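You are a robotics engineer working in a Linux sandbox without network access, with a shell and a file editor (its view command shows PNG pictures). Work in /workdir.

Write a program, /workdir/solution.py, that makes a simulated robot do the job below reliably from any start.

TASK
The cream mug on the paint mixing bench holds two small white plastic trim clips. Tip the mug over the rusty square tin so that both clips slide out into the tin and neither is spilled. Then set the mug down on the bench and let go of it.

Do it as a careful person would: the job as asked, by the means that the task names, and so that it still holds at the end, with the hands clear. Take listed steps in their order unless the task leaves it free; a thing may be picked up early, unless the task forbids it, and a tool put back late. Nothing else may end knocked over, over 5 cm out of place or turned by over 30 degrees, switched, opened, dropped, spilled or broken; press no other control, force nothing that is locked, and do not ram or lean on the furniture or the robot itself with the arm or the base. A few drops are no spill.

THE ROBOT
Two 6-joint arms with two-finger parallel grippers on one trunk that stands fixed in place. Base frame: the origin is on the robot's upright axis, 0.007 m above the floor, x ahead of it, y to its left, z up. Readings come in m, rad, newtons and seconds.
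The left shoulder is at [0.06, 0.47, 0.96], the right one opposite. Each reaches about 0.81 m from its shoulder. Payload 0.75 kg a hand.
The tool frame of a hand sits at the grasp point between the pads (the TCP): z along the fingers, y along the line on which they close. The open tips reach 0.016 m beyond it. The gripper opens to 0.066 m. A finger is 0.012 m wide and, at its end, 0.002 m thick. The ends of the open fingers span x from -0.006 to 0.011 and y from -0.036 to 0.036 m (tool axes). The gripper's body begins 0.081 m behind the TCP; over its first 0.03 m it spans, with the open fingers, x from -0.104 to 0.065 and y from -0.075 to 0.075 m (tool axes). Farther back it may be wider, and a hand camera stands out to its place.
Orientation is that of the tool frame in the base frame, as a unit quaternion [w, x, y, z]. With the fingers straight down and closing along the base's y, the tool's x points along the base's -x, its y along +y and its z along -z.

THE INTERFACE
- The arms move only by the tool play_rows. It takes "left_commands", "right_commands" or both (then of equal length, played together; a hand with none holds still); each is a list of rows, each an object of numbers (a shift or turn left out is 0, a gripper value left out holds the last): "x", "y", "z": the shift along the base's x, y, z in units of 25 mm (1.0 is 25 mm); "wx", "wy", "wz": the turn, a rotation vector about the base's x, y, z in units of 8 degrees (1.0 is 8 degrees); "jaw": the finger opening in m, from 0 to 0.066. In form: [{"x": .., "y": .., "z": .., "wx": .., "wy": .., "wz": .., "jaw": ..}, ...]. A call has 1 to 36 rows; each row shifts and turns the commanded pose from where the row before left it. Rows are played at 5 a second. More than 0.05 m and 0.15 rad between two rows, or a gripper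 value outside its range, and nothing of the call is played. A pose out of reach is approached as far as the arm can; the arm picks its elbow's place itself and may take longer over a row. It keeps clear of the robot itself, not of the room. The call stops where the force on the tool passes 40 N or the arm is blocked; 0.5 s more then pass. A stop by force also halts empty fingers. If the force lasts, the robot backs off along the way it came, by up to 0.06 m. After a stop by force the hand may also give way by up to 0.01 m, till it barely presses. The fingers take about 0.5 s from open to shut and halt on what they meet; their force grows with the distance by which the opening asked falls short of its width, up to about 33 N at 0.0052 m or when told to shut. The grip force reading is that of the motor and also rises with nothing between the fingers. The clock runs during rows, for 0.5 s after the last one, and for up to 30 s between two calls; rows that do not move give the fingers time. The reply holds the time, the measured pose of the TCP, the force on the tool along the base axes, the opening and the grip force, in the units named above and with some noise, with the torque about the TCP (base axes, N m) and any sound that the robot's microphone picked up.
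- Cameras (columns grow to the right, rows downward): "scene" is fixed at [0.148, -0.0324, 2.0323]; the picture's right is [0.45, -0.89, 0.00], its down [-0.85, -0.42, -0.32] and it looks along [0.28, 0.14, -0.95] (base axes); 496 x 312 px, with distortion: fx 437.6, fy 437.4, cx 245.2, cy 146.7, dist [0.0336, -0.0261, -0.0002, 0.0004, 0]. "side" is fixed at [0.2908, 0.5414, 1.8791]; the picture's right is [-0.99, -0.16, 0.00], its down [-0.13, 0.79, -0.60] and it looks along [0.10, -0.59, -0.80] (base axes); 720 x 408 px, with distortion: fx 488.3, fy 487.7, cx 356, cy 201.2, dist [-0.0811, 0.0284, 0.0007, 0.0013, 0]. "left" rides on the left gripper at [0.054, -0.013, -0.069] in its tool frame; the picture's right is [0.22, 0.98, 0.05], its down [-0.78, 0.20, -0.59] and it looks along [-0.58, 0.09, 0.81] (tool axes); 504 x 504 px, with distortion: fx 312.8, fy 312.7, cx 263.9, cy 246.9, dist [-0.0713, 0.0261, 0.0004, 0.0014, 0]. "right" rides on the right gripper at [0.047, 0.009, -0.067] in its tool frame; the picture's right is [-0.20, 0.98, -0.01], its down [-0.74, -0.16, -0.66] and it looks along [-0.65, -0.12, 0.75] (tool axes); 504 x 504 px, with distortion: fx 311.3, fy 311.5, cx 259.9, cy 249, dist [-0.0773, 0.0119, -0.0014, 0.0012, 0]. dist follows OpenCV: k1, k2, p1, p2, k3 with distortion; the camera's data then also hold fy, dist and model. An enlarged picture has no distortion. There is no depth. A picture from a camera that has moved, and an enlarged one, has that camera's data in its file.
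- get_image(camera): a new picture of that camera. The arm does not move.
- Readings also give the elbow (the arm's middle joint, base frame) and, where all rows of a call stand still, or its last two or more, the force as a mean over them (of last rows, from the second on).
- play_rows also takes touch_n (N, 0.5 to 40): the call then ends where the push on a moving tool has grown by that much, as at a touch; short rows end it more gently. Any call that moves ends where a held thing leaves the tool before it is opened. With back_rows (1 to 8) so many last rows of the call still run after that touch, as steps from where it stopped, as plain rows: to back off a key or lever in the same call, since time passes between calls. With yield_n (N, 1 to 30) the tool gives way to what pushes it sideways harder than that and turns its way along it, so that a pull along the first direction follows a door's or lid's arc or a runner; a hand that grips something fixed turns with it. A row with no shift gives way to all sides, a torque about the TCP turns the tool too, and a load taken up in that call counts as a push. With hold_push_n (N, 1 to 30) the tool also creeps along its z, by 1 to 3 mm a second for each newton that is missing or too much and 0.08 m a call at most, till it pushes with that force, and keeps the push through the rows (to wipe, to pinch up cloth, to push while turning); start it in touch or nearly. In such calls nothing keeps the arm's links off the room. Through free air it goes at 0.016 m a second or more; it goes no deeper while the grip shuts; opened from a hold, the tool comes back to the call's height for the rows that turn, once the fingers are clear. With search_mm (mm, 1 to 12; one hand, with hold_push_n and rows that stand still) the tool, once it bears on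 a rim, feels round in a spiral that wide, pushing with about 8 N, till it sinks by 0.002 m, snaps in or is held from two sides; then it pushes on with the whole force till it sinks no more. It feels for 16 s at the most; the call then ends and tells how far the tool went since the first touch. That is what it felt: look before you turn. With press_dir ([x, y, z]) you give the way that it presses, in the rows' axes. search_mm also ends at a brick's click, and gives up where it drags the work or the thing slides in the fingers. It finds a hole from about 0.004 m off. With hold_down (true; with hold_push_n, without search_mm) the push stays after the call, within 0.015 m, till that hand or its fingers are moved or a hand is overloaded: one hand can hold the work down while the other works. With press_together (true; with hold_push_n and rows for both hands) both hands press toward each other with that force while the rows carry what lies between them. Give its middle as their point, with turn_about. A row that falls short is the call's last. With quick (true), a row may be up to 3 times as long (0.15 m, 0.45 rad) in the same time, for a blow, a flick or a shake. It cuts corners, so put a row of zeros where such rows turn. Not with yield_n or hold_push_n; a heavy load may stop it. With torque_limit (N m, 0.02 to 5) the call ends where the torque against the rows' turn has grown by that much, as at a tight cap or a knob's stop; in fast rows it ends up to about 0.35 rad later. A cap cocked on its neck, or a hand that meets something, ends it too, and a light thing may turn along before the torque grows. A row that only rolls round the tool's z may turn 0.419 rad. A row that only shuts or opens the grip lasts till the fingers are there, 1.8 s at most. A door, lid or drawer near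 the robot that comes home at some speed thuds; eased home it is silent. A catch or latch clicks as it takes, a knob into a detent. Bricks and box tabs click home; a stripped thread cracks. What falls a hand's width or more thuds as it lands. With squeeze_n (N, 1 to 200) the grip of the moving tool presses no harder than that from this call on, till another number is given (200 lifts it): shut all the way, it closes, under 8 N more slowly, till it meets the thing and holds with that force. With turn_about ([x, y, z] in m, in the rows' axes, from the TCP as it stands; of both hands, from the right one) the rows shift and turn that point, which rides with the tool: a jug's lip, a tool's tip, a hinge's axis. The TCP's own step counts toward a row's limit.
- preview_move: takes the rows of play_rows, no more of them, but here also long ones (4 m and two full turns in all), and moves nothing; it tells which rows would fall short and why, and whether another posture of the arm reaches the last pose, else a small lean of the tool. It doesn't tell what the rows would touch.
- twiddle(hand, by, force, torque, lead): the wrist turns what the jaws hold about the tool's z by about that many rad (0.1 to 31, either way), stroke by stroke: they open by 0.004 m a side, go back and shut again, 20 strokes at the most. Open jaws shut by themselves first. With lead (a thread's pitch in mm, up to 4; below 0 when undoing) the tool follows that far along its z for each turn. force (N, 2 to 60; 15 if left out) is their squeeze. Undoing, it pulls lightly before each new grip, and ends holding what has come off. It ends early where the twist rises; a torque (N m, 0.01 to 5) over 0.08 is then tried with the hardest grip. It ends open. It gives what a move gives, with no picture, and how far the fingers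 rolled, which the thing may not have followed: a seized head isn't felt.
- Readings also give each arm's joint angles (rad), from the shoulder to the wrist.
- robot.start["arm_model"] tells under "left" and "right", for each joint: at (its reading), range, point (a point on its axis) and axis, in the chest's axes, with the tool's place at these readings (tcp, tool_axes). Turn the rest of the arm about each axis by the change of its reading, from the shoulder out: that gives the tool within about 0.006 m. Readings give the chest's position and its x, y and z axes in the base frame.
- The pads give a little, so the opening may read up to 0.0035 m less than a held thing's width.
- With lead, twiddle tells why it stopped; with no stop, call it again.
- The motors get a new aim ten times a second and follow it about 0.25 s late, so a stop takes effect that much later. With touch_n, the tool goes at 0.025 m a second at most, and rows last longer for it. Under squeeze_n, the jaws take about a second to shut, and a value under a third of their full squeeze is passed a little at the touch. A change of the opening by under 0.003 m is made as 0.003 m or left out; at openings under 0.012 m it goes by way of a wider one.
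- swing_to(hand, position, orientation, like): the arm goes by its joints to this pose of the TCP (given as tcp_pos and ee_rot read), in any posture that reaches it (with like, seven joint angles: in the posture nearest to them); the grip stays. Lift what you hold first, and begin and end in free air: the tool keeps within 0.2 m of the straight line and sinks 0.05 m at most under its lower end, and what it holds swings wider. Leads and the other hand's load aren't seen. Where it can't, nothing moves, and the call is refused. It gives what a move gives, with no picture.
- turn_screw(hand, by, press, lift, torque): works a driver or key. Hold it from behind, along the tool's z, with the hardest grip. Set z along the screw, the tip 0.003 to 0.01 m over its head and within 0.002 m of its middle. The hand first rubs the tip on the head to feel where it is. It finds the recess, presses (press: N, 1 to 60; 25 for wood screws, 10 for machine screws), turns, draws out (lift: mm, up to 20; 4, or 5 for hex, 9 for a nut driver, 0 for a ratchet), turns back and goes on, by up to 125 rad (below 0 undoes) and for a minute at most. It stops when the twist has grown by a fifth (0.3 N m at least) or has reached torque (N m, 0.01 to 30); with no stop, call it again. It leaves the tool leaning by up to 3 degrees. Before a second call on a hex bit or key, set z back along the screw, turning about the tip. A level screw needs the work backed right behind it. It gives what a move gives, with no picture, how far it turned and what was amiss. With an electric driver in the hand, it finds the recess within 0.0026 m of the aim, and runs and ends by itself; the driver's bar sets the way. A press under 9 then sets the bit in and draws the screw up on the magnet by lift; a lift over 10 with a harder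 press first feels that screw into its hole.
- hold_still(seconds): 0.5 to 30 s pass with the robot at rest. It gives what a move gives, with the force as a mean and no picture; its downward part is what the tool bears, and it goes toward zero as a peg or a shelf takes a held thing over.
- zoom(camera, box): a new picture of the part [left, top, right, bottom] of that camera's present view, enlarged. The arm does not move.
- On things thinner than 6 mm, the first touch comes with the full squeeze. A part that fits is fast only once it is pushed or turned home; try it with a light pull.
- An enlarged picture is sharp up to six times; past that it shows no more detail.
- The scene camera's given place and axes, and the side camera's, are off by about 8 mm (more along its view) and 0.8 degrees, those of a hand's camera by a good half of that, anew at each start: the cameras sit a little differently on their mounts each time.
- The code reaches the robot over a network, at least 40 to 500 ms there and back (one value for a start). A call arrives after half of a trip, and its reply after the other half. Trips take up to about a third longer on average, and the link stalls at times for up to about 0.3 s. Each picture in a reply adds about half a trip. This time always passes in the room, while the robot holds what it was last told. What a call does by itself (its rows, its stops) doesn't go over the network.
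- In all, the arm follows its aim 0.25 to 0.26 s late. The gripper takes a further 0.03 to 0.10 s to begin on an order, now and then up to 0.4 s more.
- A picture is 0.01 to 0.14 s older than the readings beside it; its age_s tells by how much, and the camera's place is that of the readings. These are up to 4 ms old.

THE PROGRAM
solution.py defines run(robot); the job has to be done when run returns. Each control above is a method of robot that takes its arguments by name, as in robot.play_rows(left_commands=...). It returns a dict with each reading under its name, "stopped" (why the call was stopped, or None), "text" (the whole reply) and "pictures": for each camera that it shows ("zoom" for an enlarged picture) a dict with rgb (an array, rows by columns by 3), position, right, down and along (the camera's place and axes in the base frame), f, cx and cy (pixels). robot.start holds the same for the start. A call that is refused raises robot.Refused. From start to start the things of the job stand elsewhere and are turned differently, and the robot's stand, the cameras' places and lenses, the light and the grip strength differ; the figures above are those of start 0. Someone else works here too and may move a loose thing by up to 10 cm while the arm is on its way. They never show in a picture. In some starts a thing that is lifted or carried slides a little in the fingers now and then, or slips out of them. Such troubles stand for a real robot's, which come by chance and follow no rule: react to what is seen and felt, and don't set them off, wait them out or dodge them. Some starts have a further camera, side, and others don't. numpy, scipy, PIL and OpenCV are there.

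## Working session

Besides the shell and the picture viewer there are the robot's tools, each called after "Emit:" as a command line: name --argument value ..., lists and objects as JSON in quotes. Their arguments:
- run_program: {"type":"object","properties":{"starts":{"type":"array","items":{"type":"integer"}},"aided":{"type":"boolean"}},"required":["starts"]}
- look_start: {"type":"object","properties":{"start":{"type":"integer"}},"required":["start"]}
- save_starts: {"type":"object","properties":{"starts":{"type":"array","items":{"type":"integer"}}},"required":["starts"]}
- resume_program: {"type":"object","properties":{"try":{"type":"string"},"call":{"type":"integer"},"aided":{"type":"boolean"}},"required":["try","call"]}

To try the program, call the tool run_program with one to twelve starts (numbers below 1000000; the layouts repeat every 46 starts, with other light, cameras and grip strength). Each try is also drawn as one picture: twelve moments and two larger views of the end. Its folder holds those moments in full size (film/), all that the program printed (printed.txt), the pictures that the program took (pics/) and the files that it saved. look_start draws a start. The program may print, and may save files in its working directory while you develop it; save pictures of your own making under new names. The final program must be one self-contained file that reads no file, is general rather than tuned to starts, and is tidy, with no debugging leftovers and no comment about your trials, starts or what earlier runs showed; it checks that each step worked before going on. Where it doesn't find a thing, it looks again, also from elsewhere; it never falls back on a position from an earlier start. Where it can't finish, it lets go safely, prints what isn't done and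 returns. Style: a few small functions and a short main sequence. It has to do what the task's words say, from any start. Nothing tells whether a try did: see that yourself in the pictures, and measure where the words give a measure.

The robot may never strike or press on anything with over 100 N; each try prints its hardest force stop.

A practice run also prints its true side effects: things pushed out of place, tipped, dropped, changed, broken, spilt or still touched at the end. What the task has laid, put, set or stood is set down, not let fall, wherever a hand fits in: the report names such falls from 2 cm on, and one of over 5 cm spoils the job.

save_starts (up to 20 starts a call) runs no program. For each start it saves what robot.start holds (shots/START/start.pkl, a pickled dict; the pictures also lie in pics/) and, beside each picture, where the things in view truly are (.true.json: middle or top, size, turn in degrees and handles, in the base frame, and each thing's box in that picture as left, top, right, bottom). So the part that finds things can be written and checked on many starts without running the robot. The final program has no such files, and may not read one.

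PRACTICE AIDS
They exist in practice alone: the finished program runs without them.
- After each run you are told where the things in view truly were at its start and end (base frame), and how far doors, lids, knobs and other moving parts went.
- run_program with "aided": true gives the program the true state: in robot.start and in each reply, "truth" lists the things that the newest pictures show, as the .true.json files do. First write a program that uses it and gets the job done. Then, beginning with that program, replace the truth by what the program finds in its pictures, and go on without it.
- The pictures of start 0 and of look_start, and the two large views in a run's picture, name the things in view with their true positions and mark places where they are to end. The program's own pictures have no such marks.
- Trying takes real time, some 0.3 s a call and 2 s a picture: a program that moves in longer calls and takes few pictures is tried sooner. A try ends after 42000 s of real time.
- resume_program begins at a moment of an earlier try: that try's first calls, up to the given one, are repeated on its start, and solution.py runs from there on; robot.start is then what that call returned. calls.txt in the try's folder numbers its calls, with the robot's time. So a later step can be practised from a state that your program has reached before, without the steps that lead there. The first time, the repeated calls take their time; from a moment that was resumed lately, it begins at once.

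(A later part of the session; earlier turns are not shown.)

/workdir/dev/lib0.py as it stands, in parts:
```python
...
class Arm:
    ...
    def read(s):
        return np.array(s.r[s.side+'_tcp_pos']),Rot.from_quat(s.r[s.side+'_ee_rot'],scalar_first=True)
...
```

```bash
cd /workdir && sed -n 330,660p dev/main.py
```

```text
def fit(view, thing, guesses, spread, pivot=(0, 0, 0.06), rounds=18):
    """Best (score, pose) of a thing near the guesses. spread: mm along the base's axes, degrees about its own."""
    edges = view.edges(thing.tone(view))
    return max((search(view, edges, thing.outline, guess, np.array(spread), pivot, seed, rounds)
                for seed, guess in enumerate(guesses)), key=itemgetter(0))


def scan(view, thing, guess):
    """The guess, shifted across the line of sight to where the thing's outline follows the edges best."""
    ray = unit(gap(view.pose, guess)[0])
    across = unit(np.cross(ray, view.pose[:3, 0]))
    shifts = np.mgrid[-0.11:0.11:0.002, -0.11:0.11:0.002].reshape(2, -1).T @ [across, np.cross(ray, across)]
    poses = np.tile(guess, (len(shifts), 1, 1))
    poses[:, :3, 3] += shifts
    scores = view.score(view.edges(thing.tone(view))[1], poses, *thing.outline(view.eye_in(guess)))
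    return poses[np.argmax(scores - np.interp(norm(shifts, axis=1), (0.02, 0.05), (0, 0.07)))]


def turn_to_handle(view, mug, turn):
    """Turn the mug about its axis till the handle follows edges that the body leaves over: (score, pose)."""
    body = view.pixels(place(mug, outline(MUG_SURFACES[:1], in_mug, view.eye_in(mug))[0]))
    edges = view.edges(MUG.tone(view))[1]

    def score(pose):
        points, tangents = outline(MUG_SURFACES[1:], in_mug, view.eye_in(pose))
        if len(points) == 0:
            return 0.0
        apart = abs(view.pixels(place(pose, points))[:, None] - body).min(1) > 0.003 * view.scale(mug[:3, 3])
        return np.where(apart, view.agreement(edges, pose, points, tangents), 0.15).sum() / max(len(points), 25)

    best = max((mug @ frame(yaw=yaw) for yaw in range(-turn, turn + 1)), key=score)
    return score(best), best


def locate(view, thing, guess, spread, turn=180):
    """The pose of a standing thing near a guess, turned by up to this angle, or None if it is not there."""
    score, pose = fit(view, thing, [guess @ frame(yaw=share * turn / 6) for share in (0, 0, -1, 1)], spread)
    if thing is MUG:
        score, pose = turn_to_handle(view, pose, turn)
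        if score > 0.22:
            score, pose = fit(view, thing, [pose], np.minimum(spread, 2))
    return pose if score > thing.least_score else None


def likely_places(view, thing):
    """Places on the bench at which a picture shows a patch of the thing's colour and size."""
    spots, colour = level_grid(0.2, 0.86, -0.5, 0.6, 0.01), np.float32(thing.colour(view) * view.free)

    def share(width, height):
        around = ring(width * thing.radius, height * thing.height, 12)
        return sample(colour, view.pixels(spots[:, None] + around)).mean(1)

    merit = (share(0.8, 1) + share(0.4, 0.7) + share(0.8, 0.3)) / 3 - 0.7 * share(2, 0.5)
    for _ in range(2):
        best = merit.argmax()
        if merit[best] > 0.3:
            yield spots[best]
        merit[norm(spots - spots[best], axis=1) < 2 * thing.radius] = 0


# ---------------------------------------------------------------- the robot

class Arm:
    """One arm with its gripper and hand camera."""

    def __init__(self, robot, side):
        self.robot, self.side, self.reply = robot, side, robot.start
        self.sense = 1 if side == "right" else -1
        self.home = self.pose
        self.mount = inv(self.pose) @ View(robot.start["pictures"][side]).pose
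        self.slide = None       # degrees by which a hooked mug has slid round in the fingers
        self.thuds = 0
        model = robot.start["arm_model"][side]
        joints = np.array([model["point"][1], model["point"][3], model["point"][5], model["tcp"]])
        self.shoulder = joints[0] + robot.start["chest position"]
        self.lengths = norm(np.diff(joints, axis=0), axis=1)
        self.ready = frame(self.shoulder, 30 * self.sense) @ frame((0.42, 0, 0.18), pitch=-3)

    @property
    def pose(self):
        tool = frame(self.reply[self.side + "_tcp_pos"])
        tool[:3, :3] = Rotation.from_quat(np.roll(self.reply[self.side + "_ee_rot"], -1)).as_matrix()
        return tool @ frame(pitch=-90)

    @property
    def opening(self):
        return self.reply[self.side + "_gripper_width"]

    @property
    def mug(self):
        return self.pose @ inv(self.seat(self.slide))

    def seat(self, slide):
        """The hand's pose in the frame of a mug that it has hooked, and whose handle has rolled on the pads."""
        grip = np.add(HANDLE_BAR, (0, 0.017 * self.sense, -0.02 * np.radians(slide)))
        return frame(grip, 92 * self.sense, roll=-slide * self.sense)

    def note_slide(self, sightings):
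        """Take the slide from poses in which the hooked mug was seen."""
        if sightings:
            _, across, up = self.pose[:3, :3].T @ np.mean(sightings, 0)[:3, 2]
            self.slide = heading((up, -across * self.sense))

    def wrist(self, poses):
        """The way from the shoulder to the wrist."""
        return poses[..., :3, 3] - self.lengths[2] * poses[..., :3, 0] - self.shoulder

    def drawn_in(self, pose):
        """The pose, shifted level toward the shoulder as far as it takes to reach it with ease."""
        x, y, z = self.wrist(pose)
        easy = np.sqrt((EASY_STRETCH * self.lengths[:2].sum()) ** 2 - z ** 2)
        return frame(np.array([x, y, 0]) * min(easy / np.hypot(x, y) - 1, 0)) @ pose

    def cocked(self, pose):
        """The pose with the wrist bent farther up: headroom for the soft arm, which sinks as it draws back."""
        wrist = frame(self.shoulder + self.wrist(pose), heading(pose[:3, 0]))
        return wrist @ frame(pitch=-8) @ inv(wrist) @ pose

    def effort(self, poses, nods, load=1):
        """How far beyond an easy stretch a way through these poses takes the arm; infinite if it cannot follow.

        The wrist must not wind up, and has to stay bent upward within the range nods: near straight it would spin.
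        """
        upper, fore, _ = self.lengths
        poses = along(poses)
        x, y, z = self.wrist(poses).T
        span = norm([x, y, z], axis=0)
        bend = np.arccos(np.clip((span ** 2 + fore ** 2 - upper ** 2) / (2 * span * fore), -1, 1))
        forearm = Rotation.from_euler("ZY", np.c_[np.arctan2(y, x), bend - np.arcsin(z / span)])
        twist, nod, roll = (forearm.inv() * Rotation.from_matrix(poses[:, :3, :3])).as_euler("XYX", True).T
        winding = abs(np.unwrap(np.mod([twist, roll], 360) - 180, period=360)).max()
        if winding > 160 or nod.min() < nods[0] or nod.max() > nods[1] or span.min() < 0.18:
            return np.inf
        stretch = span.max() / (upper + fore)
        return load * np.interp(stretch, (EASY_STRETCH, 0.925, 0.99, 1), (0, 0.045, 0.3, 9)) + 0.2 / nod.min()

    def swing(self, goal, nod):
        """Go through free air to a pose, with the wrist bent up (nod -1) or down (1)."""
        tool = Rotation.from_matrix((goal @ frame(pitch=90))[:3, :3])
        like = np.array(self.robot.start[self.side + "_joint angles"]) * [1, 1, 1, 1, 0, nod, 0]
        self.reply = self.robot.swing_to(hand=self.side, position=goal[:3, 3].tolist(),
                                         orientation=np.roll(tool.as_quat(), 1).tolist(), like=like.tolist())

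    def play(self, rows):
        """Play rows and tell whether they ran to their end."""
        for first in range(0, len(rows), 36):
            self.reply = self.robot.play_rows(**{self.side + "_commands": rows[first:first + 36]})
            self.thuds += self.reply["text"].count("thud")
            if self.slide is not None and self.opening < 0.002:
                self.slide = None
                raise Trouble("the mug is not in the fingers")
            if self.reply["stopped"]:
                return False
        return True

    def shift(self, shift, turn=np.zeros(3), pace=1.0):
        count = int(max(norm(shift) / 0.025, norm(turn) / 7) / pace) + 1
        values = np.r_[shift / 0.025, turn / 8] / count
        return self.play([dict(zip(("x", "y", "z", "wx", "wy", "wz"), values.tolist()))] * count)

    def rise_to(self, goal):
        if goal[2, 3] > self.pose[2, 3] + 0.01:
            self.shift(gap(self.pose, goal)[0] * UP)

    def move(self, goal, within=0.01, pace=1.0):
        """Go to a pose, making up for what the soft joints fall short."""
        stops, extra = int(not self.shift(*gap(self.pose, goal), pace)), np.zeros(3)
        for _ in range(10):
            if self.reply["stopped"]:
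                self.rise_to(goal)
            shift, turn = gap(self.pose, goal)
            turn *= norm(turn) > 4
            if norm(shift) < within and not turn.any() or stops > 3 or norm(extra) > 0.06:
                break
            if self.shift(shift, turn, pace / 2):
                extra += shift * (norm(shift) < 0.06)
            else:
                stops, extra = stops + 1, np.zeros(3)
        if not near(self.pose, goal, 2 * within + 0.004, 10):
            raise Trouble(f"the {self.side} hand did not get to its goal")

    def jaw(self, opening):
        steps = np.linspace(self.opening, opening, 6)[1:].clip(0, OPEN)
        self.play([{"jaw": step} for step in steps.tolist()] + [{}] * 3)

    def view(self, picture=None):
        """A picture of the hand camera, new unless given, with the fingers masked."""
        view = View(picture or self.robot.get_image(camera=self.side)["pictures"][self.side])
        view.pose = self.pose @ self.mount
        view.hide_fingers(self.pose, self.opening)
        return view

    def find_own_fingers(self):
        """Correct the camera's place on the hand by where it sees the open fingers."""
        view, lines = self.view(), finger_outline(self.opening)
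        view.free[:] = 1
        fingers = TIN._replace(name="fingers", outline=lambda eye: lines)
        score, hand = fit(view, fingers, [self.pose] * 3, (5, 5, 5, 0, 0, 0))
        if score > 0.45:
            self.mount = inv(hand) @ view.pose

    def sink(self, goal):
        """Go down toward a pose till the bench takes the load; tell whether it did so near that pose."""
        stalls, rest = 0, self.pose[2, 3] - goal[2, 3]
        while stalls < (2 if rest < 0.012 else 4) and rest > -0.018:
            shift, turn = gap(self.pose, goal)
            self.shift(np.r_[shift[:2] / 2, -np.clip(rest / 2, 0.004, 0.012)], turn / 2 * (rest > 0.015), 0.5)
            before, rest = rest, self.pose[2, 3] - goal[2, 3]
            stalls = stalls + 1 if before - rest < 0.0015 else 0
        return rest < 0.016


class Eyes:
    """Finds things with the fixed cameras and, where they fail, with the camera of an idle hand."""

    def __init__(self, robot, arms):
        self.robot, self.arms = robot, arms
        self.fixed = [name for name in ("scene", "side") if name in robot.start["pictures"]]

    def cameras(self, spot, busy=None):
        """The cameras that may show a spot; an idle hand turns toward it when its turn comes."""
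        yield from self.fixed
        for side, arm in self.arms.items():
            if arm is not busy:
                way = spot - arm.home[:3, 3]
                dip = np.degrees(np.arcsin(-unit(way)[2]))
                arm.move(frame(arm.home[:3, 3], heading(way), np.clip(dip + 20, 35, 90)), 0.03)
                yield side

    def view(self, camera, picture=None):
        """A picture of a camera, new unless given."""
        if camera in self.arms:
            return self.arms[camera].view(picture)
        return View(picture or self.robot.get_image(camera=camera)["pictures"][camera])

    def close_up(self, camera, centre, radius):
        """An enlarged view of a ball round centre, or None if that is out of the picture."""
        whole = self.view(camera, self.robot.start["pictures"][camera])
        middle, (rows, columns) = whole.pixels(centre), whole.light.shape
        if not (0 < middle.real < columns and 0 < middle.imag < rows):
            return None
        half = max(whole.scale(centre) * radius, rows / 12)
        box = np.clip(np.tile([middle.real, middle.imag], 2) + half * np.array([-1, -1, 1, 1]), 0, [columns, rows] * 2)
        return self.view(camera, self.robot.zoom(camera=camera, box=box.astype(int).tolist())["pictures"]["zoom"])

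    def recognise(self, camera, whole, thing):
        """The pose of a thing standing on the bench as one camera sees it, or None."""
        slack = (10, 3, 3) if camera in self.arms else (4, 0, 0)
        for spot in likely_places(whole, thing):
            _, rough = fit(whole, thing, [frame(spot, yaw) for yaw in (0, 120, 240)], (18, 18, *slack, 20), rounds=8)
            view = self.close_up(camera, rough[:3, 3] + thing.height / 2 * UP, thing.radius + 0.08)
            pose = view and locate(view, thing, rough, (5, 5, *slack, 10))
            if pose is not None:
                return pose
        return None

    def find(self, things, busy=None):
        """Poses of things on the bench, all from the same camera if one shows them all."""
        known = [None] * len(things)
        for camera in self.cameras(np.array([0.5, 0, SEARCH_LEVEL]), busy):
            whole = self.view(camera)
            seen = [self.recognise(camera, whole, thing) for thing in things]
            if all(pose is not None for pose in seen):
                return seen
            known = [new if old is None else old for old, new in zip(known, seen)]
        for thing, pose in zip(things, known):
            if pose is None:
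                raise Trouble(f"no camera shows the {thing.name} standing on the bench")
        return known

    def cups(self, mug):
        """The places of see-through mixing cups beside the mug."""
        spots = place(mug, np.mgrid[-0.15:0.05:0.003, -0.26:-0.085:0.003, 0:1].reshape(3, -1).T)
        poses = np.array([frame(spot) for spot in spots])
        cups = []
        for view in map(self.view, self.fixed):
            view.hide(place(mug, MUG_HULL * 1.2))
            shape = outline(CUP_SURFACES, in_cup, view.eye_in(poses.mean(0)))
            scores = view.agreement(view.edges(0 * view.light)[0], poses, *shape).mean(1)
            if scores.max() > 0.24:
                cups.append(spots[scores.argmax()])
        return cups

    def litter(self, mug, spots):
        """For each spot, the share of the mug's way there that no fixed camera shows to be bare."""
        ways = np.linspace(mug[:3, 3], spots, 6, axis=1)[:, :, None] + ring(MUG_RADIUS + 0.015, 0)
        shares = []
        for view in map(self.view, self.fixed):
            view.hide(place(mug, MUG_HULL * 1.2))
            bare = np.maximum(view.bare(), 1 - view.free)
            shares.append(sample(bare, view.pixels(ways.reshape(len(spots), -1, 3))))
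        return 1 - np.max(shares, 0).mean(1)

    def sightings(self, arm):
        """Views of the hooked mug, each with how far off things may seem in it and the mug's pose in it."""
        for camera in self.cameras(arm.pose[:3, 3], arm):
            view = self.close_up(camera, arm.pose[:3, 3] - 0.08 * UP, 0.2)
            slack = np.array((25, 15, 25, 2, 2, 8) if camera in self.arms else (17, 17, 3, 0, 0, 6))
            if view:
                score, seen = fit(view, MUG, [arm.pose @ inv(arm.seat(SAG))] * 6, slack + (0, 0, 0, 2.5, 4.5, 0), LOOP)
                if score > 0.28:
                    yield view, slack, seen

    def see_grip(self, arm):
        """Find out how the hooked mug hangs; tell whether a camera showed it."""
        poses = [seen for _, _, seen in islice(self.sightings(arm), len(self.fixed))]
        arm.note_slide(poses)
        return bool(poses)

    def tin_under_mug(self, arm, tin):
        """The tin's pose as the arm reckons it, from pictures of both it and the hooked mug; None if they disagree."""
        def middle(mug):
            return place(mug, MUG_HULL).mean(0)

        poses, lines, misfit = [], [], np.inf
        for view, slack, seen in self.sightings(arm):
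            poses.append(seen)
            view.hide(place(seen, MUG_HULL))
            view.hide(place(seen @ arm.seat(SAG), HAND_HULL))
            guess = scan(view, TIN, frame(middle(seen) - middle(arm.mug)) @ tin)
            under = locate(view, TIN, guess, np.minimum(slack, 3), 0)
            if under is not None:
                line = middle(frame(yaw=heading(under[:3, 0])) @ inv(under) @ seen), unit(gap(view.pose, seen)[0])
                pairs = [(line, other) for other in lines] or [(line,)]
                misfit, offset = min(map(crossing, pairs), key=itemgetter(0))
                if lines and misfit < 0.016:
                    break
                lines.append(line)
        arm.note_slide(poses)
        return frame(middle(arm.mug) - offset, heading(tin[:3, 0])) if misfit < 0.016 else None
```

```bash
cd /workdir && sed -n 660,1000p dev/main.py
```

```text
        return frame(middle(arm.mug) - offset, heading(tin[:3, 0])) if misfit < 0.016 else None


# ---------------------------------------------------------------- planning

def approach(arm, mug, skew):
    """Hand poses that lead over the mug and down to the grip on its handle."""
    bar = mug @ frame(HANDLE_BAR, skew)
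    high = [bar @ frame((-0.1, 0, 0.2), pitch=CARRY_PITCH), bar @ frame((-0.1, 0, 0.1), pitch=GRIP_PITCH + 20)]
    low = [bar @ frame(pitch=GRIP_PITCH) @ frame((depth, 0, 0)) for depth in (-0.08, -0.04, -0.022, 0.012)]
    return [arm.ready] + [arm.drawn_in(pose) for pose in high] + low


def lifting(arm, mug, skew):
    """Hand poses that raise the mug to its carrying height, while it settles square to the fingers."""
    bar, yaw = place(mug, np.array(HANDLE_BAR) * [1, 1, 0])[0], heading(mug[:3, 0]) + (skew + 90 * arm.sense) / 2
    return [frame(bar + 0.13 * UP, yaw, CARRY_PITCH), arm.drawn_in(frame(bar + CARRY_HEIGHT * UP, yaw, CARRY_PITCH))]


def tipping(arm, tin, yaw, angle, slide=SAG):
    """The hand's pose when the mug hangs over the tin, tipped away from its handle by this angle at least.

    Toward a far tin the fingers point up more steeply, which lowers the wrist and keeps the elbow bent.
    """
    rim = tin[:3, 3] + TIN_HEIGHT * UP
    pitch = np.interp(norm(rim - arm.shoulder) / arm.lengths.sum(), (0.8, 0.9), (CARRY_PITCH, -20))
    loop = frame(rim + (POUR_HEIGHT - 0.1) * UP, yaw, pitch) @ frame(0.1 * UP, -90 * arm.sense)
    ahead = np.interp(angle, (120, 165), (-0.01, 0.035))
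    hand = loop @ frame((ahead, 0, 0), pitch=max(angle, slide)) @ inv(frame(LOOP)) @ arm.seat(slide)
    return raised(hand, max(rim[2] + 0.03 - place(hand, GRIPPER_HULL)[:, 2].min(), 0))


def landing(arm, spot, slide=SAG):
    """The hand's pose when the hooked mug, leaning with the fingers, touches down on a spot."""
    mug = spot @ frame(roll=-arm.sense * LANDING_PITCH)
    return raised(mug, spot[2, 3] - place(mug, MUG_HULL)[:, 2].min()) @ arm.seat(slide)


class Planner:
    """Chooses arms and ways that keep within reach and clear of the tin and the mixing cups."""

    def __init__(self, arms, tin, cups, misses):
        self.arms, self.tin, self.cups, self.misses = arms, tin, cups, misses

    def squeeze(self, poses, hull):
        """A toll for how near to the tin and the cups a body comes in these poses."""
        points = place(poses, hull)
        local = place(inv(self.tin), points)
        beside = abs(local[..., :2]).max(-1) - TIN_HALF
        for cup in self.cups:
            beside = np.minimum(beside, norm((points - cup)[..., :2], axis=-1) - CUP_RADIUS)
        return 200 * max(0.03 - np.maximum(beside, local[..., 2] - TIN_HEIGHT).min(), 0) ** 2

    def strain(self, arm, poses):
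        """How near an arm gets to its limits and to other things on a way down to the mug."""
        return arm.effort(poses, (18, 98)) + self.squeeze(along(poses), HAND_HULL)

    def pouring(self, arm, start, nods=(12, 98)):
        """The best heading of the fingers over the tin, coming from a pose: (effort, yaw)."""
        yaws = heading(self.tin[:3, 3] - arm.shoulder) - arm.sense * np.array([-8, 0, 8, 16, 24, 32])
        ways = [[start] + [tipping(arm, self.tin, yaw, angle) for angle in (0, 80, 160)] for yaw in yaws]
        return min((arm.effort(way, nods, load=4), yaw) for way, yaw in zip(ways, yaws))

    def hooking(self, arm, mug, skew):
        """The strain of hooking the mug and pouring."""
        poses = approach(arm, mug, skew) + lifting(arm, mug, skew)
        strain = self.strain(arm, poses) + abs(abs(skew) - 69) / 2000
        return strain if strain > 1 else strain + self.pouring(arm, poses[-1])[0]

    def shifting(self, arm, mug, skew, spot):
        """The strain of pinching the handle and shifting the mug to a spot."""
        poses = approach(arm, mug, skew) + approach(arm, spot, skew)[::-1]
        return self.strain(arm, poses) + abs(skew) / 2000 + self.squeeze(along([mug, spot])[3:], MUG_HULL)

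    def best(self, rating, mug, skews, *more):
        """The arm and skew with the least strain, shunning those that have missed: (strain, arm, skew)."""
        grips = [(arm, arm.sense * skew) for arm in self.arms.values() for skew in skews]
        return min(((rating(arm, mug, skew, *more) + 0.003 * self.misses.count((arm, skew)) ** 3, arm, skew)
                    for arm, skew in grips), key=itemgetter(0))

    def plan(self, mug, litter):
        """(arm, skew, spot). Where no arm gets at both things well, the mug is first shifted to a better spot."""
        best = (*self.best(self.hooking, mug, HOOK_SKEWS), None)
        if best[0] > 0.07:
            points = place(mug, np.mgrid[-0.15:0.01:0.03, -0.15:0.22:0.03, 0:1].reshape(3, -1).T)
            tolls = 0.03 + 0.1 * norm(points - mug[:3, 3], axis=1) + litter(mug, points)
            for index, turn in product(np.argsort(tolls), (0, -15, 15, -30, 30, 45)):
                if tolls[index] + 0.03 < best[0]:
                    spot = frame(points[index], heading(mug[:3, 0]) + turn)
                    total, arm, skew = self.best(self.shifting, mug, PINCH_SKEWS, spot)
                    total += tolls[index]
                    if total < best[0]:
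                        total += self.best(self.hooking, spot, HOOK_SKEWS[1:-1])[0]
                    if total < best[0]:
                        best = total, arm, skew, spot
        if best[0] > 0.3:
            raise Trouble("the mug or the tin is out of reach")
        return best[1:]

    def landing_spot(self, arm, mug, skew):
        """Where and how turned the arm can best stand the mug, near where it stood."""
        def option(shift, turn):
            spot = frame(mug[:3, 3] + shift * away, heading(mug[:3, 0]) + skew - square + turn)
            way = [arm.pose, *lifting(arm, spot, square)[::-1], landing(arm, spot), *approach(arm, spot, square)[::-1]]
            righting = along([spot, spot @ frame((0, 0.025 * arm.sense, 0))])
            toll = abs(shift) / 2 + abs(turn) / 2000 + self.squeeze(righting, 1.3 * MUG_HULL)
            return toll + min(self.strain(arm, way), 9), spot

        square, away = 90 * arm.sense, unit(gap(self.tin, mug)[0] * [1, 1, 0])
        options = [option(*change) for change in product(np.linspace(-0.04, 0.12, 9), range(-40, 41, 10))]
        return min(options, key=itemgetter(0))[1]


# ---------------------------------------------------------------- the job

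class Job:
    """The steps of the job, with what is known of the things so far."""

    def __init__(self, robot):
        self.arms = {side: Arm(robot, side) for side in ("right", "left")}
        self.eyes = Eyes(robot, self.arms)
        self.mug = self.tin = self.cups = self.arm = self.skew = None
        self.bias = np.zeros(3)     # from where the fixed cameras see the mug to where the arm has found it
        self.misses = []            # arms and skews with which the handle was not caught
        self.emptied = False

    @property
    def planner(self):
        return Planner(self.arms, frame(self.bias) @ self.tin, [cup + self.bias for cup in self.cups], self.misses)

    def look(self):
        self.mug, self.tin = self.eyes.find([MUG, TIN])
        self.cups, self.bias = self.eyes.cups(self.mug), np.zeros(3)

    def look_at_tin(self):
        seen, = self.eyes.find([TIN], self.arm)
        self.tin = raised(seen, self.tin[2, 3] - seen[2, 3])

    def go(self, stage, within=0.01, pace=1.0):
        self.arm.move(approach(self.arm, self.mug, self.skew)[stage], within, pace)

    def close_in(self):
        """Bring the fingertips before the handle, looking again after each step. Its turn hardly shows side on."""
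        arm, play = self.arm, 3 if self.skew in PINCH_SKEWS else 0
        for stage, within, slack, turn in (ABOVE, 0.01, 20, play + 2), (BEFORE, 0.005, 14, play):
            for _ in range(2):
                self.go(stage, within, 0.7)
                arm.find_own_fingers()
                expected = self.mug
                seen = locate(arm.view(), MUG, expected, (slack, slack, 0.7 * slack, 2.5, 2.5, turn), turn)
                if seen is None or not near(expected, seen, 0.003 * slack, 20):
                    raise Trouble("the mug is not where it was")
                self.mug = seen
                if near(expected, seen, 0.015, 8):
                    break
        arm.jaw(AJAR)
        self.go(CLOSE, 0.003, 0.5)
        score, seen = fit(arm.view(), MUG, [self.mug] * 3, (4, 4, 4, 0, 0, 0))
        if score < 0.35:
            raise Trouble("the handle is not before the fingers")
        self.mug = seen

    def take(self):
        """Go down to the handle, unless the tin has been put in the way, and grip it."""
        arm, first, way = self.arm, self.mug, approach(self.arm, self.mug, self.skew)
        self.go(HIGH, 0.02)
        self.go(ABOVE)
        strain = self.planner.strain(arm, way)
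        self.look_at_tin()
        if self.planner.strain(arm, way) > strain + 0.15:
            raise Trouble("the tin is in the way")
        self.close_in()
        for stage in ENTERING, AT_HANDLE:
            self.go(stage, 0.002, 0.3)
        self.bias = gap(first, self.mug)[0] * [1, 1, 0]
        self.mug = frame((self.mug @ frame(HANDLE_BAR))[:3, 3], heading(self.mug[:3, 0])) @ inv(frame(HANDLE_BAR))
        arm.jaw(0)
        if not 0.004 < arm.opening < 0.015:
            raise Trouble("the fingers have missed the handle")

    def shift_mug(self, way):
        """Guide the pinched mug along, just clear of the bench. way: its goal in its own frame."""
        seat, count = inv(self.mug) @ self.arm.pose, 2 + int(norm(way[:3, 3]) / 0.025)
        for self.mug in along([self.mug, self.mug @ way], count):
            self.arm.move(raised(self.mug @ seat, 0.012), 0.006, 0.4)
        self.arm.move(raised(self.mug @ seat, 0.002), 0.012, 0.4)

    def draw_back(self):
        """Carry the mug high over the place where it stood."""
        high = self.arm.cocked(lifting(self.arm, self.mug, self.skew)[-1])
        self.arm.rise_to(high)
        self.arm.move(high, 0.025, 0.7)

    def aim(self):
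        """Bring the mug over the tin, still upright. Returns the tin's pose for the arm and the fingers' heading."""
        arm, start = self.arm, lifting(self.arm, self.mug, self.skew)[-1]
        for _ in range(3):
            tin, (effort, yaw) = self.planner.tin, self.planner.pouring(arm, start, (7, 110))
            if effort > 0.3:
                raise Trouble("the tin is out of this arm's reach")
            for _ in range(3):
                arm.move(tipping(arm, tin, yaw, 0, arm.slide), pace=0.7)
                expected, tin = tin, self.eyes.tin_under_mug(arm, tin)
                if tin is None or not near(expected, tin, 0.05):
                    break
                tin[2, 3] = max(tin[2, 3], self.tin[2, 3] - 0.015)
                if near(expected, tin, 0.02):
                    return tin, yaw
            self.draw_back()
            self.look_at_tin()
        raise Trouble("no camera shows the tin under the mug")

    def pour(self):
        """Lift the mug and tip it slowly over the tin, again and farther if need be, till both clips have landed."""
        arm = self.arm
        arm.slide, arm.thuds = SAG, 0
        for pose in lifting(arm, self.mug, self.skew):
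            arm.move(pose, pace=0.6)
        for steepest in 150, 165, 165:
            tin, yaw = self.aim()
            for angle in 85, 105, 120, 135, steepest:
                arm.move(tipping(arm, tin, yaw, angle, arm.slide), 0.008, 0.7)
                self.emptied = arm.thuds >= CLIPS
            arm.play([{}] * 6)
            self.emptied = arm.thuds >= CLIPS or self.eyes.see_grip(arm) and tilt(arm.mug) > 150 and steepest > 150
            for angle in 70, 0:
                arm.move(arm.cocked(tipping(arm, tin, yaw, angle, arm.slide)), 0.025)
            if self.emptied:
                return
        raise Trouble("a clip stays in the mug")

    def land(self):
        """Lower the hooked mug onto the bench; tell whether it has come to rest there."""
        arm = self.arm
        self.draw_back()
        with suppress(Trouble):
            self.look_at_tin()
        self.mug, self.skew = self.planner.landing_spot(arm, self.mug, self.skew), 90 * arm.sense
        for pose in lifting(arm, self.mug, self.skew)[::-1]:
            arm.move(pose, pace=0.6)
        self.eyes.see_grip(arm)
        return arm.sink(landing(arm, self.mug, arm.slide))

    def let_go(self):
        """Follow the handle as the mug rights itself, then draw back; tell whether the fingers have come free."""
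        arm = self.arm
        arm.slide = None
        arm.jaw(AJAR)
        for pose in along([arm.pose, approach(arm, self.mug, self.skew)[AT_HANDLE]], 5)[1:]:
            arm.shift(*gap(arm.pose, raised(pose, 0.004)), 0.4)
        for stage, opening in (ENTERING, 0.034), (BEFORE, 0.05):
            arm.jaw(opening)
            self.go(stage, 0.006, 0.4)
        arm.jaw(0)
        arm.slide = SAG if arm.opening > 0.002 else None
        return arm.slide is None

    def stage(self):
        return np.argmin([norm(gap(self.arm.pose, pose)[0]) for pose in approach(self.arm, self.mug, self.skew)])

    def set_down(self):
        """Stand the mug on the bench, if the hand has it, and free the fingers."""
        for _ in range(4):
            try:
                standing = self.arm.slide is None or self.land()
                if standing and (self.stage() < ENTERING or self.let_go()):
                    return
            except Trouble as trouble:
                print("Trouble:", trouble)
        self.arm.sink(raised(self.arm.pose, self.mug[2, 3] + LOOP[2] - self.arm.pose[2, 3]))
        self.let_go()

    def retire(self):
        """Go home the way that the hand came or, failing that, straight up."""
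        try:
            for stage in reversed(range(self.stage())):
                self.go(stage, 0.02)
        except Trouble:
            self.arm.rise_to(self.arm.home)
        self.arm.swing(self.arm.home, 1)
        self.arm.jaw(OPEN)

    def handle_mug(self):
        """Take the mug, pour or only shift it, and whatever happens set it down and let go."""
        self.arm, self.skew, spot = self.planner.plan(self.mug, self.eyes.litter)
        way = None if spot is None else inv(self.mug) @ spot
        self.arm.swing(self.arm.ready, -1)
        try:
            self.misses.append((self.arm, self.skew))
            self.take()
            self.misses.pop()
            if way is None:
                self.pour()
            else:
                self.shift_mug(way)
        finally:
            self.set_down()
            self.retire()


def run(robot):
    job = Job(robot)
    for _ in range(ATTEMPTS):
        try:
            job.look()
            if job.emptied:
                print("The mug has been emptied over the tin and stands on the bench.")
                return
            job.handle_mug()
        except (Trouble, robot.Refused) as trouble:
            print("Trouble:", trouble)
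    print("Not done:", "the mug is not seen standing on the bench." if job.emptied else "the clips are not in the tin.")
```

```bash
cd /workdir && python3 dev/g.py 030 | cut -c1-260 | head -80
```

```text
030_start19  <.37> lGRIP10.1/32 shift_mug <.40> <.36> lGRIP9.7/30 aim[.51 T3/4 w6.8] <.41> aim[.39 T8/4 w6.8] <.45> {T103 5,2,47} {T118 -19,1,45} !! {T133 -28,-1,53} {T147 -36,7,65} <.36> lan[.39 T4/5 w6.8] lan[.38 T4/5 w6.8] t16 t13 t8 t4 <.40> 
     OK / 
030_start506  <.48> rGRIP9.8/32 shift_mug <.49> <.47> lGRIP9.4/33 aim[.48 T5/8 w6.2] <.47> aim[.46 T9/8 w6.2] <.46> {T104 4,5,45} {T120 -23,2,43} !! {T135 -30,6,50} {T150 -38,17,60} <.47> lan[.49 T6/8 w5.8] lan[.50 T10/8 w5.8] t16 t17 t17 t18 t9 t12 <.48> 
     OK / 
030_start554  <.45> <.45> <.44> rGRIP10.9/30 shift_mug <.45> <.45> lGRIP9.2/33 aim[.50 T13/14 w7.3] <.51> aim[.49 T13/14 w7.3] <.49> {T106 1,-2,33} ! {T122 -27,-5,37} ! {T136 -34,-5,43} {T151 -39,5,55} <.43> lan[.52 T1/12 w7.3] lan[.42 T14/12 w7.3] t3 <.46> 
     Trouble: the mug is not where it was / OK / 
030_start601  <.49> rGRIP9.0/33 shift_mug t7 t21 <.47> <.48> rGRIP9.2/33 aim[.60 T9/9 w6.8] <.43> aim[.54 T9/9 w6.8] <.46> {T103 6,-11,34} {T118 -19,-8,32} !! {T132 -29,-4,42} {T145 -37,-9,57} <.40> lan[.48 T24/5 w6.8] lan[.51 T5/5 w6.8] t12 t11 t10 t8 <.49> 
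     OK / 
030_start62  <.47> rGRIP9.5/23 aim[.54 T19/18 w7.3] <.37> aim[.58 T18/18 w7.3] <.33> {T102 -0,-13,30} {T116 -26,-7,32} !! {T130 -36,-12,33} {T143 -44,-6,54} <.46> lan[.57 T6/7 w7.1] lan[.53 T7/7 w7.1] <.47> 
     OK / 
030_start650  <.43> rGRIP10.1/31 shift_mug <.43> <.43> lGRIP9.2/33 aim[.51 T15/15 w7.3] <.21> aim[.53 T13/15 w7.3] <.43> cameras cam[.53 T16/15 w66.1] <.54> {T103 1,3,45} !! {T119 -26,6,38} {T133 -34,3,37} {T148 -44,5,61} <.43> lan[.50 T9/7 w7.0] lan[.48 T4/7 
     OK / 
030_start698  <.39> rGRIP10.4/19 shift_mug <.37> <.42> lGRIP9.7/21 aim[.53 T7/10 w7.2] <.38> aim[.51 T14/10 w7.2] <.36> {T106 5,-5,42} {T121 -19,-6,39} !! {T136 -29,-3,43} {T151 -34,4,64} <.33> lan[.50 T10/11 w7.2] lan[.47 T12/11 w7.2] t9 t6 <.39> 
     OK / 
030_start749  <.46> lGRIP9.4/33 shift_mug <.48> <.18> <.44> lGRIP9.7/33 aim[.59 T6/4 w6.9] <.49> aim[.44 T3/4 w6.9] <.42> aim[.60 T8/5 w6.9] <.44> aim[.43 T3/5 w6.9] <.42> {T104 2,-4,31} ! {T119 -23,-5,32} ! {T134 -29,-8,39} {T149 -39,1,52} <.46> lan[.39 T8/6 
     OK / 
030_start797  <.48> rGRIP9.4/21 shift_mug <.48> <.44> lGRIP9.7/15 aim[.54 T2/2 w7.4] <.46> aim[.51 T2/2 w7.4] <.47> {T103 1,-4,39} ! {T118 -25,-4,34} ! {T133 -33,-5,46} {T148 -39,2,58} <.41> lan[.49 T12/5 w7.5] lan[.54 T4/5 w7.5] t8 <.48> 
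     OK / 
030_start850  <.38> rGRIP9.7/32 shift_mug <.39> <.38> lGRIP9.2/30 aim[.48 T26/28 w7.4] <.50> aim[.46 T27/28 w7.4] <.45> {T108 -5,7,40} !! {T123 -32,3,44} ! {T137 -39,-1,52} {T152 -46,5,64} <.30> lan[.38 T3/16 w7.3] lan[.48 T15/16 w7.3] t6 <.39> 
     OK / 
030_start895  <.42> rGRIP9.2/33 aim[.51 T19/19 w7.0] <.43> aim[.55 T20/19 w7.0] <.43> {T101 10,-16,32} ! {T115 -24,-12,31} ! {T129 -32,-19,38} {T142 -42,-12,58} <.43> lan[.51 T6/4 w7.0] lan[.43 T5/4 w7.0] t7 t2 <.42> 
     OK / 
030_start9  <.36> rGRIP9.1/24 aim[.54 T13/16 w8.0] <.31> aim[.53 T16/16 w8.0] <.48> aim[.61 T13/15 w8.0] <.28> aim[.54 T14/15 w8.0] <.51> {T100 9,6,23} {T114 -14,7,20} !! {T130 -24,0,26} {T144 -30,2,38} <.36> lan[.61 T9/5 w7.7] lan[.59 T5/5 w7.7] t1 <.37> 
     OK / 
```

```bash
cd /workdir && python3 - <<'E'
import ast,re,collections
src=open('dev/main.py').read()
t=ast.parse(src)
defs=set()
for n in ast.walk(t):
    if isinstance(n,(ast.FunctionDef,ast.ClassDef)): defs.add(n.name)
    elif isinstance(n,ast.Name) and isinstance(n.ctx,ast.Store): defs.add(n.id)
    elif isinstance(n,ast.Attribute) and isinstance(n.ctx,ast.Store): defs.add(n.attr)
    elif isinstance(n,ast.alias): defs.add(n.asname or n.name)
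    elif isinstance(n,ast.arg): defs.add(n.arg)
loads=collections.Counter()
for n in ast.walk(t):
    if isinstance(n,ast.Name) and isinstance(n.ctx,ast.Load): loads[n.id]+=1
    if isinstance(n,ast.Attribute) and isinstance(n.ctx,ast.Load): loads[n.attr]+=1
print([d for d in defs if not loads[d]])
print('truth' in src, 'open(' in src)
E
cp dev/main.py solution.py; md5sum solution.py dev/main.py dev/main_v11.py
```

```text
['__init__', 'run', '_', 'READY']
False False
a7d0573892a935ed1735bf1a10fa86d5  solution.py
a7d0573892a935ed1735bf1a10fa86d5  dev/main.py
a7d0573892a935ed1735bf1a10fa86d5  dev/main_v11.py
```

Emit:
run_program --starts '[31,32,33,34,35,36]'

```text
start 31: the program ran to its end; ended at 134 s after 92 calls; force stops 0; side effects: none; picture: runs/031_start31/film.png
truly, at the start (base frame, m): mug middle [0.539, -0.077, 0.936], turned -167.0 degrees; rusty brush tin middle [0.568, 0.227, 0.951], turned 106.0 degrees; trim clip middle [0.543, -0.076, 0.904], turned -77.0 degrees; trim clip middle [0.569, -0.07, 0.904], turned -77.0 degrees; masking tape roll middle [0.375, 0.516, 0.901], turned -45.0 degrees; spray gun cup middle [0.332, 0.635, 0.946], turned -89.0 degrees; masking tape roll middle [0.422, 0.317, 0.901], turned -63.0 degrees; spray gun cup middle [0.456, 0.697, 0.946], turned -145.0 degrees; engine enamel tin middle [0.345, 0.774, 0.938], turned -61.0 degrees; stirring stick middle [0.547, -0.271, 0.893], turned -122.0 degrees; gun washer start button middle [0.565, 0.721, 0.959], slid to -0.0 (shut 0.0, open 0.004); mixing bench middle drawer middle [0.407, 0.504, 0.749], slid to 0.0605 (shut 0.0, open 0.336); grommet middle [0.324, 0.448, 0.718], turned -86.0 degrees
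truly, at the end (base frame, m): mug middle [0.552, -0.068, 0.936], turned -156.0 degrees; rusty brush tin middle [0.568, 0.227, 0.951], turned 106.0 degrees; trim clip middle [0.524, 0.212, 0.899], turned -19.0 degrees; trim clip middle [0.602, 0.234, 0.897], turned -180.0 degrees; masking tape roll middle [0.375, 0.516, 0.901], turned -45.0 degrees; spray gun cup middle [0.332, 0.635, 0.946], turned -89.0 degrees; masking tape roll middle [0.422, 0.317, 0.901], turned -63.0 degrees; spray gun cup middle [0.456, 0.697, 0.946], turned -145.0 degrees; engine enamel tin middle [0.345, 0.774, 0.938], turned -61.0 degrees; stirring stick middle [0.547, -0.271, 0.893], turned -122.0 degrees; gun washer start button middle [0.565, 0.721, 0.959], slid to -0.0 (shut 0.0, open 0.004); mixing bench middle drawer middle [0.407, 0.504, 0.749], slid to 0.0605 (shut 0.0, open 0.336); grommet middle [0.324, 0.448, 0.718], turned -86.0 degrees
truly, parts that move: gun washer start button slides from 0 (shut) to 4 (open) mm: -0 at the start, -0 to -0 on the way, -0 at the end; mixing bench middle drawer slides from 0 (shut) to 336 (open) mm: 60.5 at the start, 60.5 to 60.5 on the way, 60.5 at the end; kitchen scale tare button slides from 0 (shut) to 2 (open) mm: -0 at the start, -0 to -0 on the way, -0 at the end; mixing bench right drawer slides from 0 (shut) to 336 (open) mm: 35.4 at the start, 35.4 to 35.4 on the way, 35.4 at the end
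The mug has been emptied over the tin and stands on the bench.

start 32: the program ran to its end; ended at 117 s after 82 calls; force stops 0; side effects: none; picture: runs/031_start32/film.png
truly, at the start (base frame, m): mug middle [0.481, -0.211, 0.931], turned 163.0 degrees; rusty brush tin middle [0.434, 0.023, 0.946], turned -34.0 degrees; trim clip middle [0.486, -0.212, 0.899], turned -107.0 degrees; trim clip middle [0.511, -0.22, 0.899], turned -107.0 degrees; masking tape roll middle [0.422, 0.479, 0.937], turned -82.0 degrees; stirring stick middle [0.367, -0.399, 0.888], turned -70.0 degrees; spray gun cup middle [0.389, 0.645, 0.941], turned -107.0 degrees; masking tape roll middle [0.38, 0.297, 0.896], turned -114.0 degrees; spray gun cup middle [0.519, 0.602, 0.941], turned -130.0 degrees; engine enamel tin middle [0.41, 0.789, 0.933], turned -108.0 degrees; mixing cup middle [0.619, -0.333, 0.939], turned -89.0 degrees; gun washer start button middle [0.63, 0.665, 0.954], slid to -0.0 (shut 0.0, open 0.004)
truly, at the end (base frame, m): mug middle [0.485, -0.206, 0.931], turned 138.0 degrees; rusty brush tin middle [0.434, 0.023, 0.946], turned -34.0 degrees; trim clip middle [0.495, 0.027, 0.893], turned -35.0 degrees; trim clip middle [0.481, 0.048, 0.893], turned 67.0 degrees; masking tape roll middle [0.422, 0.479, 0.937], turned -82.0 degrees; stirring stick middle [0.367, -0.399, 0.888], turned -70.0 degrees; spray gun cup middle [0.389, 0.645, 0.941], turned -107.0 degrees; masking tape roll middle [0.38, 0.297, 0.896], turned -114.0 degrees; spray gun cup middle [0.519, 0.602, 0.941], turned -130.0 degrees; engine enamel tin middle [0.41, 0.789, 0.933], turned -108.0 degrees; mixing cup middle [0.619, -0.333, 0.939], turned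 -89.0 degrees; gun washer start button middle [0.63, 0.665, 0.954], slid to -0.0 (shut 0.0, open 0.004)
truly, parts that move: gun washer start button slides from 0 (shut) to 4 (open) mm: -0 at the start, -0 to -0 on the way, -0 at the end; mixing bench right drawer slides from 0 (shut) to 336 (open) mm: 41.8 at the start, 41.8 to 41.8 on the way, 41.8 at the end; kitchen scale tare button slides from 0 (shut) to 2 (open) mm: -0 at the start, -0 to -0 on the way, -0 at the end
The mug has been emptied over the tin and stands on the bench.

start 33: the program ran to its end; ended at 122 s after 78 calls; force stops 0; side effects: none; picture: runs/031_start33/film.png
truly, at the start (base frame, m): 
truly, at the end (base frame, m): 
The mug has been emptied over the tin and stands on the bench.

start 34: the program ran to its end; ended at 136 s after 102 calls; force stops 0; side effects: none; picture: runs/031_start34/film.png
truly, at the start (base frame, m): mug middle [0.534, -0.171, 0.93], turned 172.0 degrees; rusty brush tin middle [0.512, -0.037, 0.945], turned -93.0 degrees; trim clip middle [0.539, -0.172, 0.898], turned -98.0 degrees; trim clip middle [0.565, -0.176, 0.898], turned -98.0 degrees; masking tape roll middle [0.358, 0.496, 0.895], turned -85.0 degrees; spray gun cup middle [0.343, 0.65, 0.94], turned -99.0 degrees; masking tape roll middle [0.374, 0.326, 0.895], turned -97.0 degrees; spray gun cup middle [0.483, 0.657, 0.94], turned -100.0 degrees; stirring stick middle [0.509, -0.387, 0.886], turned -41.0 degrees; engine enamel tin middle [0.346, 0.795, 0.931], turned -101.0 degrees; gun washer start button middle [0.58, 0.701, 0.952], slid to -0.0 (shut 0.0, open 0.004); mixing bench middle drawer middle [0.472, 0.496,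 0.743], slid to 0.0 (shut 0.0, open 0.336)
truly, at the end (base frame, m): mug middle [0.564, -0.182, 0.93], turned 151.0 degrees; rusty brush tin middle [0.512, -0.037, 0.945], turned -93.0 degrees; trim clip middle [0.539, -0.023, 0.891], turned -148.0 degrees; trim clip middle [0.52, -0.016, 0.891], turned 39.0 degrees; masking tape roll middle [0.358, 0.496, 0.895], turned -85.0 degrees; spray gun cup middle [0.343, 0.65, 0.94], turned -99.0 degrees; masking tape roll middle [0.374, 0.326, 0.895], turned -97.0 degrees; spray gun cup middle [0.483, 0.657, 0.94], turned -100.0 degrees; stirring stick middle [0.509, -0.387, 0.886], turned -41.0 degrees; engine enamel tin middle [0.346, 0.795, 0.931], turned -101.0 degrees; gun washer start button middle [0.58, 0.701, 0.952], slid to -0.0 (shut 0.0, open 0.004); mixing bench middle drawer middle [0.472, 0.496, 0.743], slid to 0.0 (shut 0.0, open 0.336)
truly, parts that move: gun washer start button slides from 0 (shut) to 4 (open) mm: -0 at the start, -0 to -0 on the way, -0 at the end; mixing bench middle drawer slides from 0 (shut) to 336 (open) mm: 0 at the start, 0 to 0 on the way, 0 at the end; mixing bench right drawer slides from 0 (shut) to 336 (open) mm: 0 at the start, 0 to 0 on the way, 0 at the end; kitchen scale tare button slides from 0 (shut) to 2 (open) mm: -0 at the start, -0 to -0 on the way, -0 at the end
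The mug has been emptied over the tin and stands on the bench.

start 35: the program ran to its end; ended at 116 s after 80 calls; force stops 0; side effects: none; picture: runs/031_start35/film.png
truly, at the start (base frame, m): mug middle [0.507, -0.042, 0.924], turned -173.0 degrees; rusty brush tin middle [0.468, 0.11, 0.939], turned -130.0 degrees; trim clip middle [0.512, -0.041, 0.892], turned -83.0 degrees; trim clip middle [0.538, -0.038, 0.892], turned -83.0 degrees; masking tape roll middle [0.382, 0.491, 0.889], turned -55.0 degrees; masking tape roll middle [0.419, 0.337, 0.929], turned 124.0 degrees; spray gun cup middle [0.365, 0.67, 0.934], turned -103.0 degrees; spray gun cup middle [0.467, 0.638, 0.934], turned -121.0 degrees; stirring stick middle [0.399, -0.191, 0.88], turned -114.0 degrees; engine enamel tin middle [0.377, 0.814, 0.925], turned -105.0 degrees; gun washer start button middle [0.605, 0.705, 0.946], slid to -0.0 (shut 0.0, open 0.004)
truly, at the end (base frame, m): mug middle [0.518, -0.065, 0.924], turned 155.0 degrees; rusty brush tin middle [0.468, 0.11, 0.939], turned -130.0 degrees; trim clip middle [0.463, 0.178, 0.885], turned 36.0 degrees; trim clip middle [0.449, 0.087, 0.885], turned -135.0 degrees; masking tape roll middle [0.382, 0.491, 0.889], turned -55.0 degrees; masking tape roll middle [0.419, 0.337, 0.929], turned 124.0 degrees; spray gun cup middle [0.365, 0.67, 0.934], turned -103.0 degrees; spray gun cup middle [0.467, 0.638, 0.934], turned -121.0 degrees; stirring stick middle [0.399, -0.191, 0.88], turned -114.0 degrees; engine enamel tin middle [0.377, 0.814, 0.925], turned -105.0 degrees; gun washer start button middle [0.605, 0.705, 0.946], slid to -0.0 (shut 0.0, open 0.004)
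truly, parts that move: gun washer start button slides from 0 (shut) to 4 (open) mm: -0 at the start, -0 to -0 on the way, -0 at the end; mixing bench right drawer slides from 0 (shut) to 336 (open) mm: 43.2 at the start, 43.2 to 43.2 on the way, 43.2 at the end; kitchen scale tare button slides from 0 (shut) to 2 (open) mm: -0 at the start, -0 to -0 on the way, -0 at the end
The mug has been emptied over the tin and stands on the bench.

start 36: the program ran to its end; ended at 144 s after 90 calls; force stops 0; side effects: none; picture: runs/031_start36/film.png
truly, at the start (base frame, m): mug middle [0.524, -0.182, 0.92], turned -173.0 degrees; rusty brush tin middle [0.484, 0.055, 0.935], turned -158.0 degrees; masking tape roll middle [0.325, 0.392, 0.926], turned -5.0 degrees; masking tape roll middle [0.302, 0.561, 0.885], turned -83.0 degrees; stirring stick middle [0.433, -0.393, 0.876], turned -70.0 degrees; spray gun cup middle [0.28, 0.714, 0.93], turned -97.0 degrees; spray gun cup middle [0.418, 0.727, 0.93], turned -98.0 degrees; gun washer start button middle [0.514, 0.776, 0.942], slid to -0.0 (shut 0.0, open 0.004)
truly, at the end (base frame, m): mug middle [0.527, -0.157, 0.92], turned 156.0 degrees; rusty brush tin middle [0.484, 0.055, 0.935], turned -158.0 degrees; trim clip middle [0.507, 0.119, 0.881], turned 151.0 degrees; masking tape roll middle [0.325, 0.392, 0.926], turned -5.0 degrees; masking tape roll middle [0.302, 0.561, 0.885], turned -83.0 degrees; stirring stick middle [0.433, -0.393, 0.876], turned -70.0 degrees; spray gun cup middle [0.28, 0.714, 0.93], turned -97.0 degrees; spray gun cup middle [0.418, 0.727, 0.93], turned -98.0 degrees; gun washer start button middle [0.514, 0.776, 0.942], slid to -0.0 (shut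 0.0, open 0.004)
truly, parts that move: gun washer start button slides from 0 (shut) to 4 (open) mm: -0 at the start, -0 to -0 on the way, -0 at the end; mixing bench right drawer slides from 0 (shut) to 336 (open) mm: 0 at the start, 0 to 0 on the way, 0 at the end; kitchen scale tare button slides from 0 (shut) to 2 (open) mm: -0 at the start, -0 to -0 on the way, -0 at the end
The mug has been emptied over the tin and stands on the bench.
```

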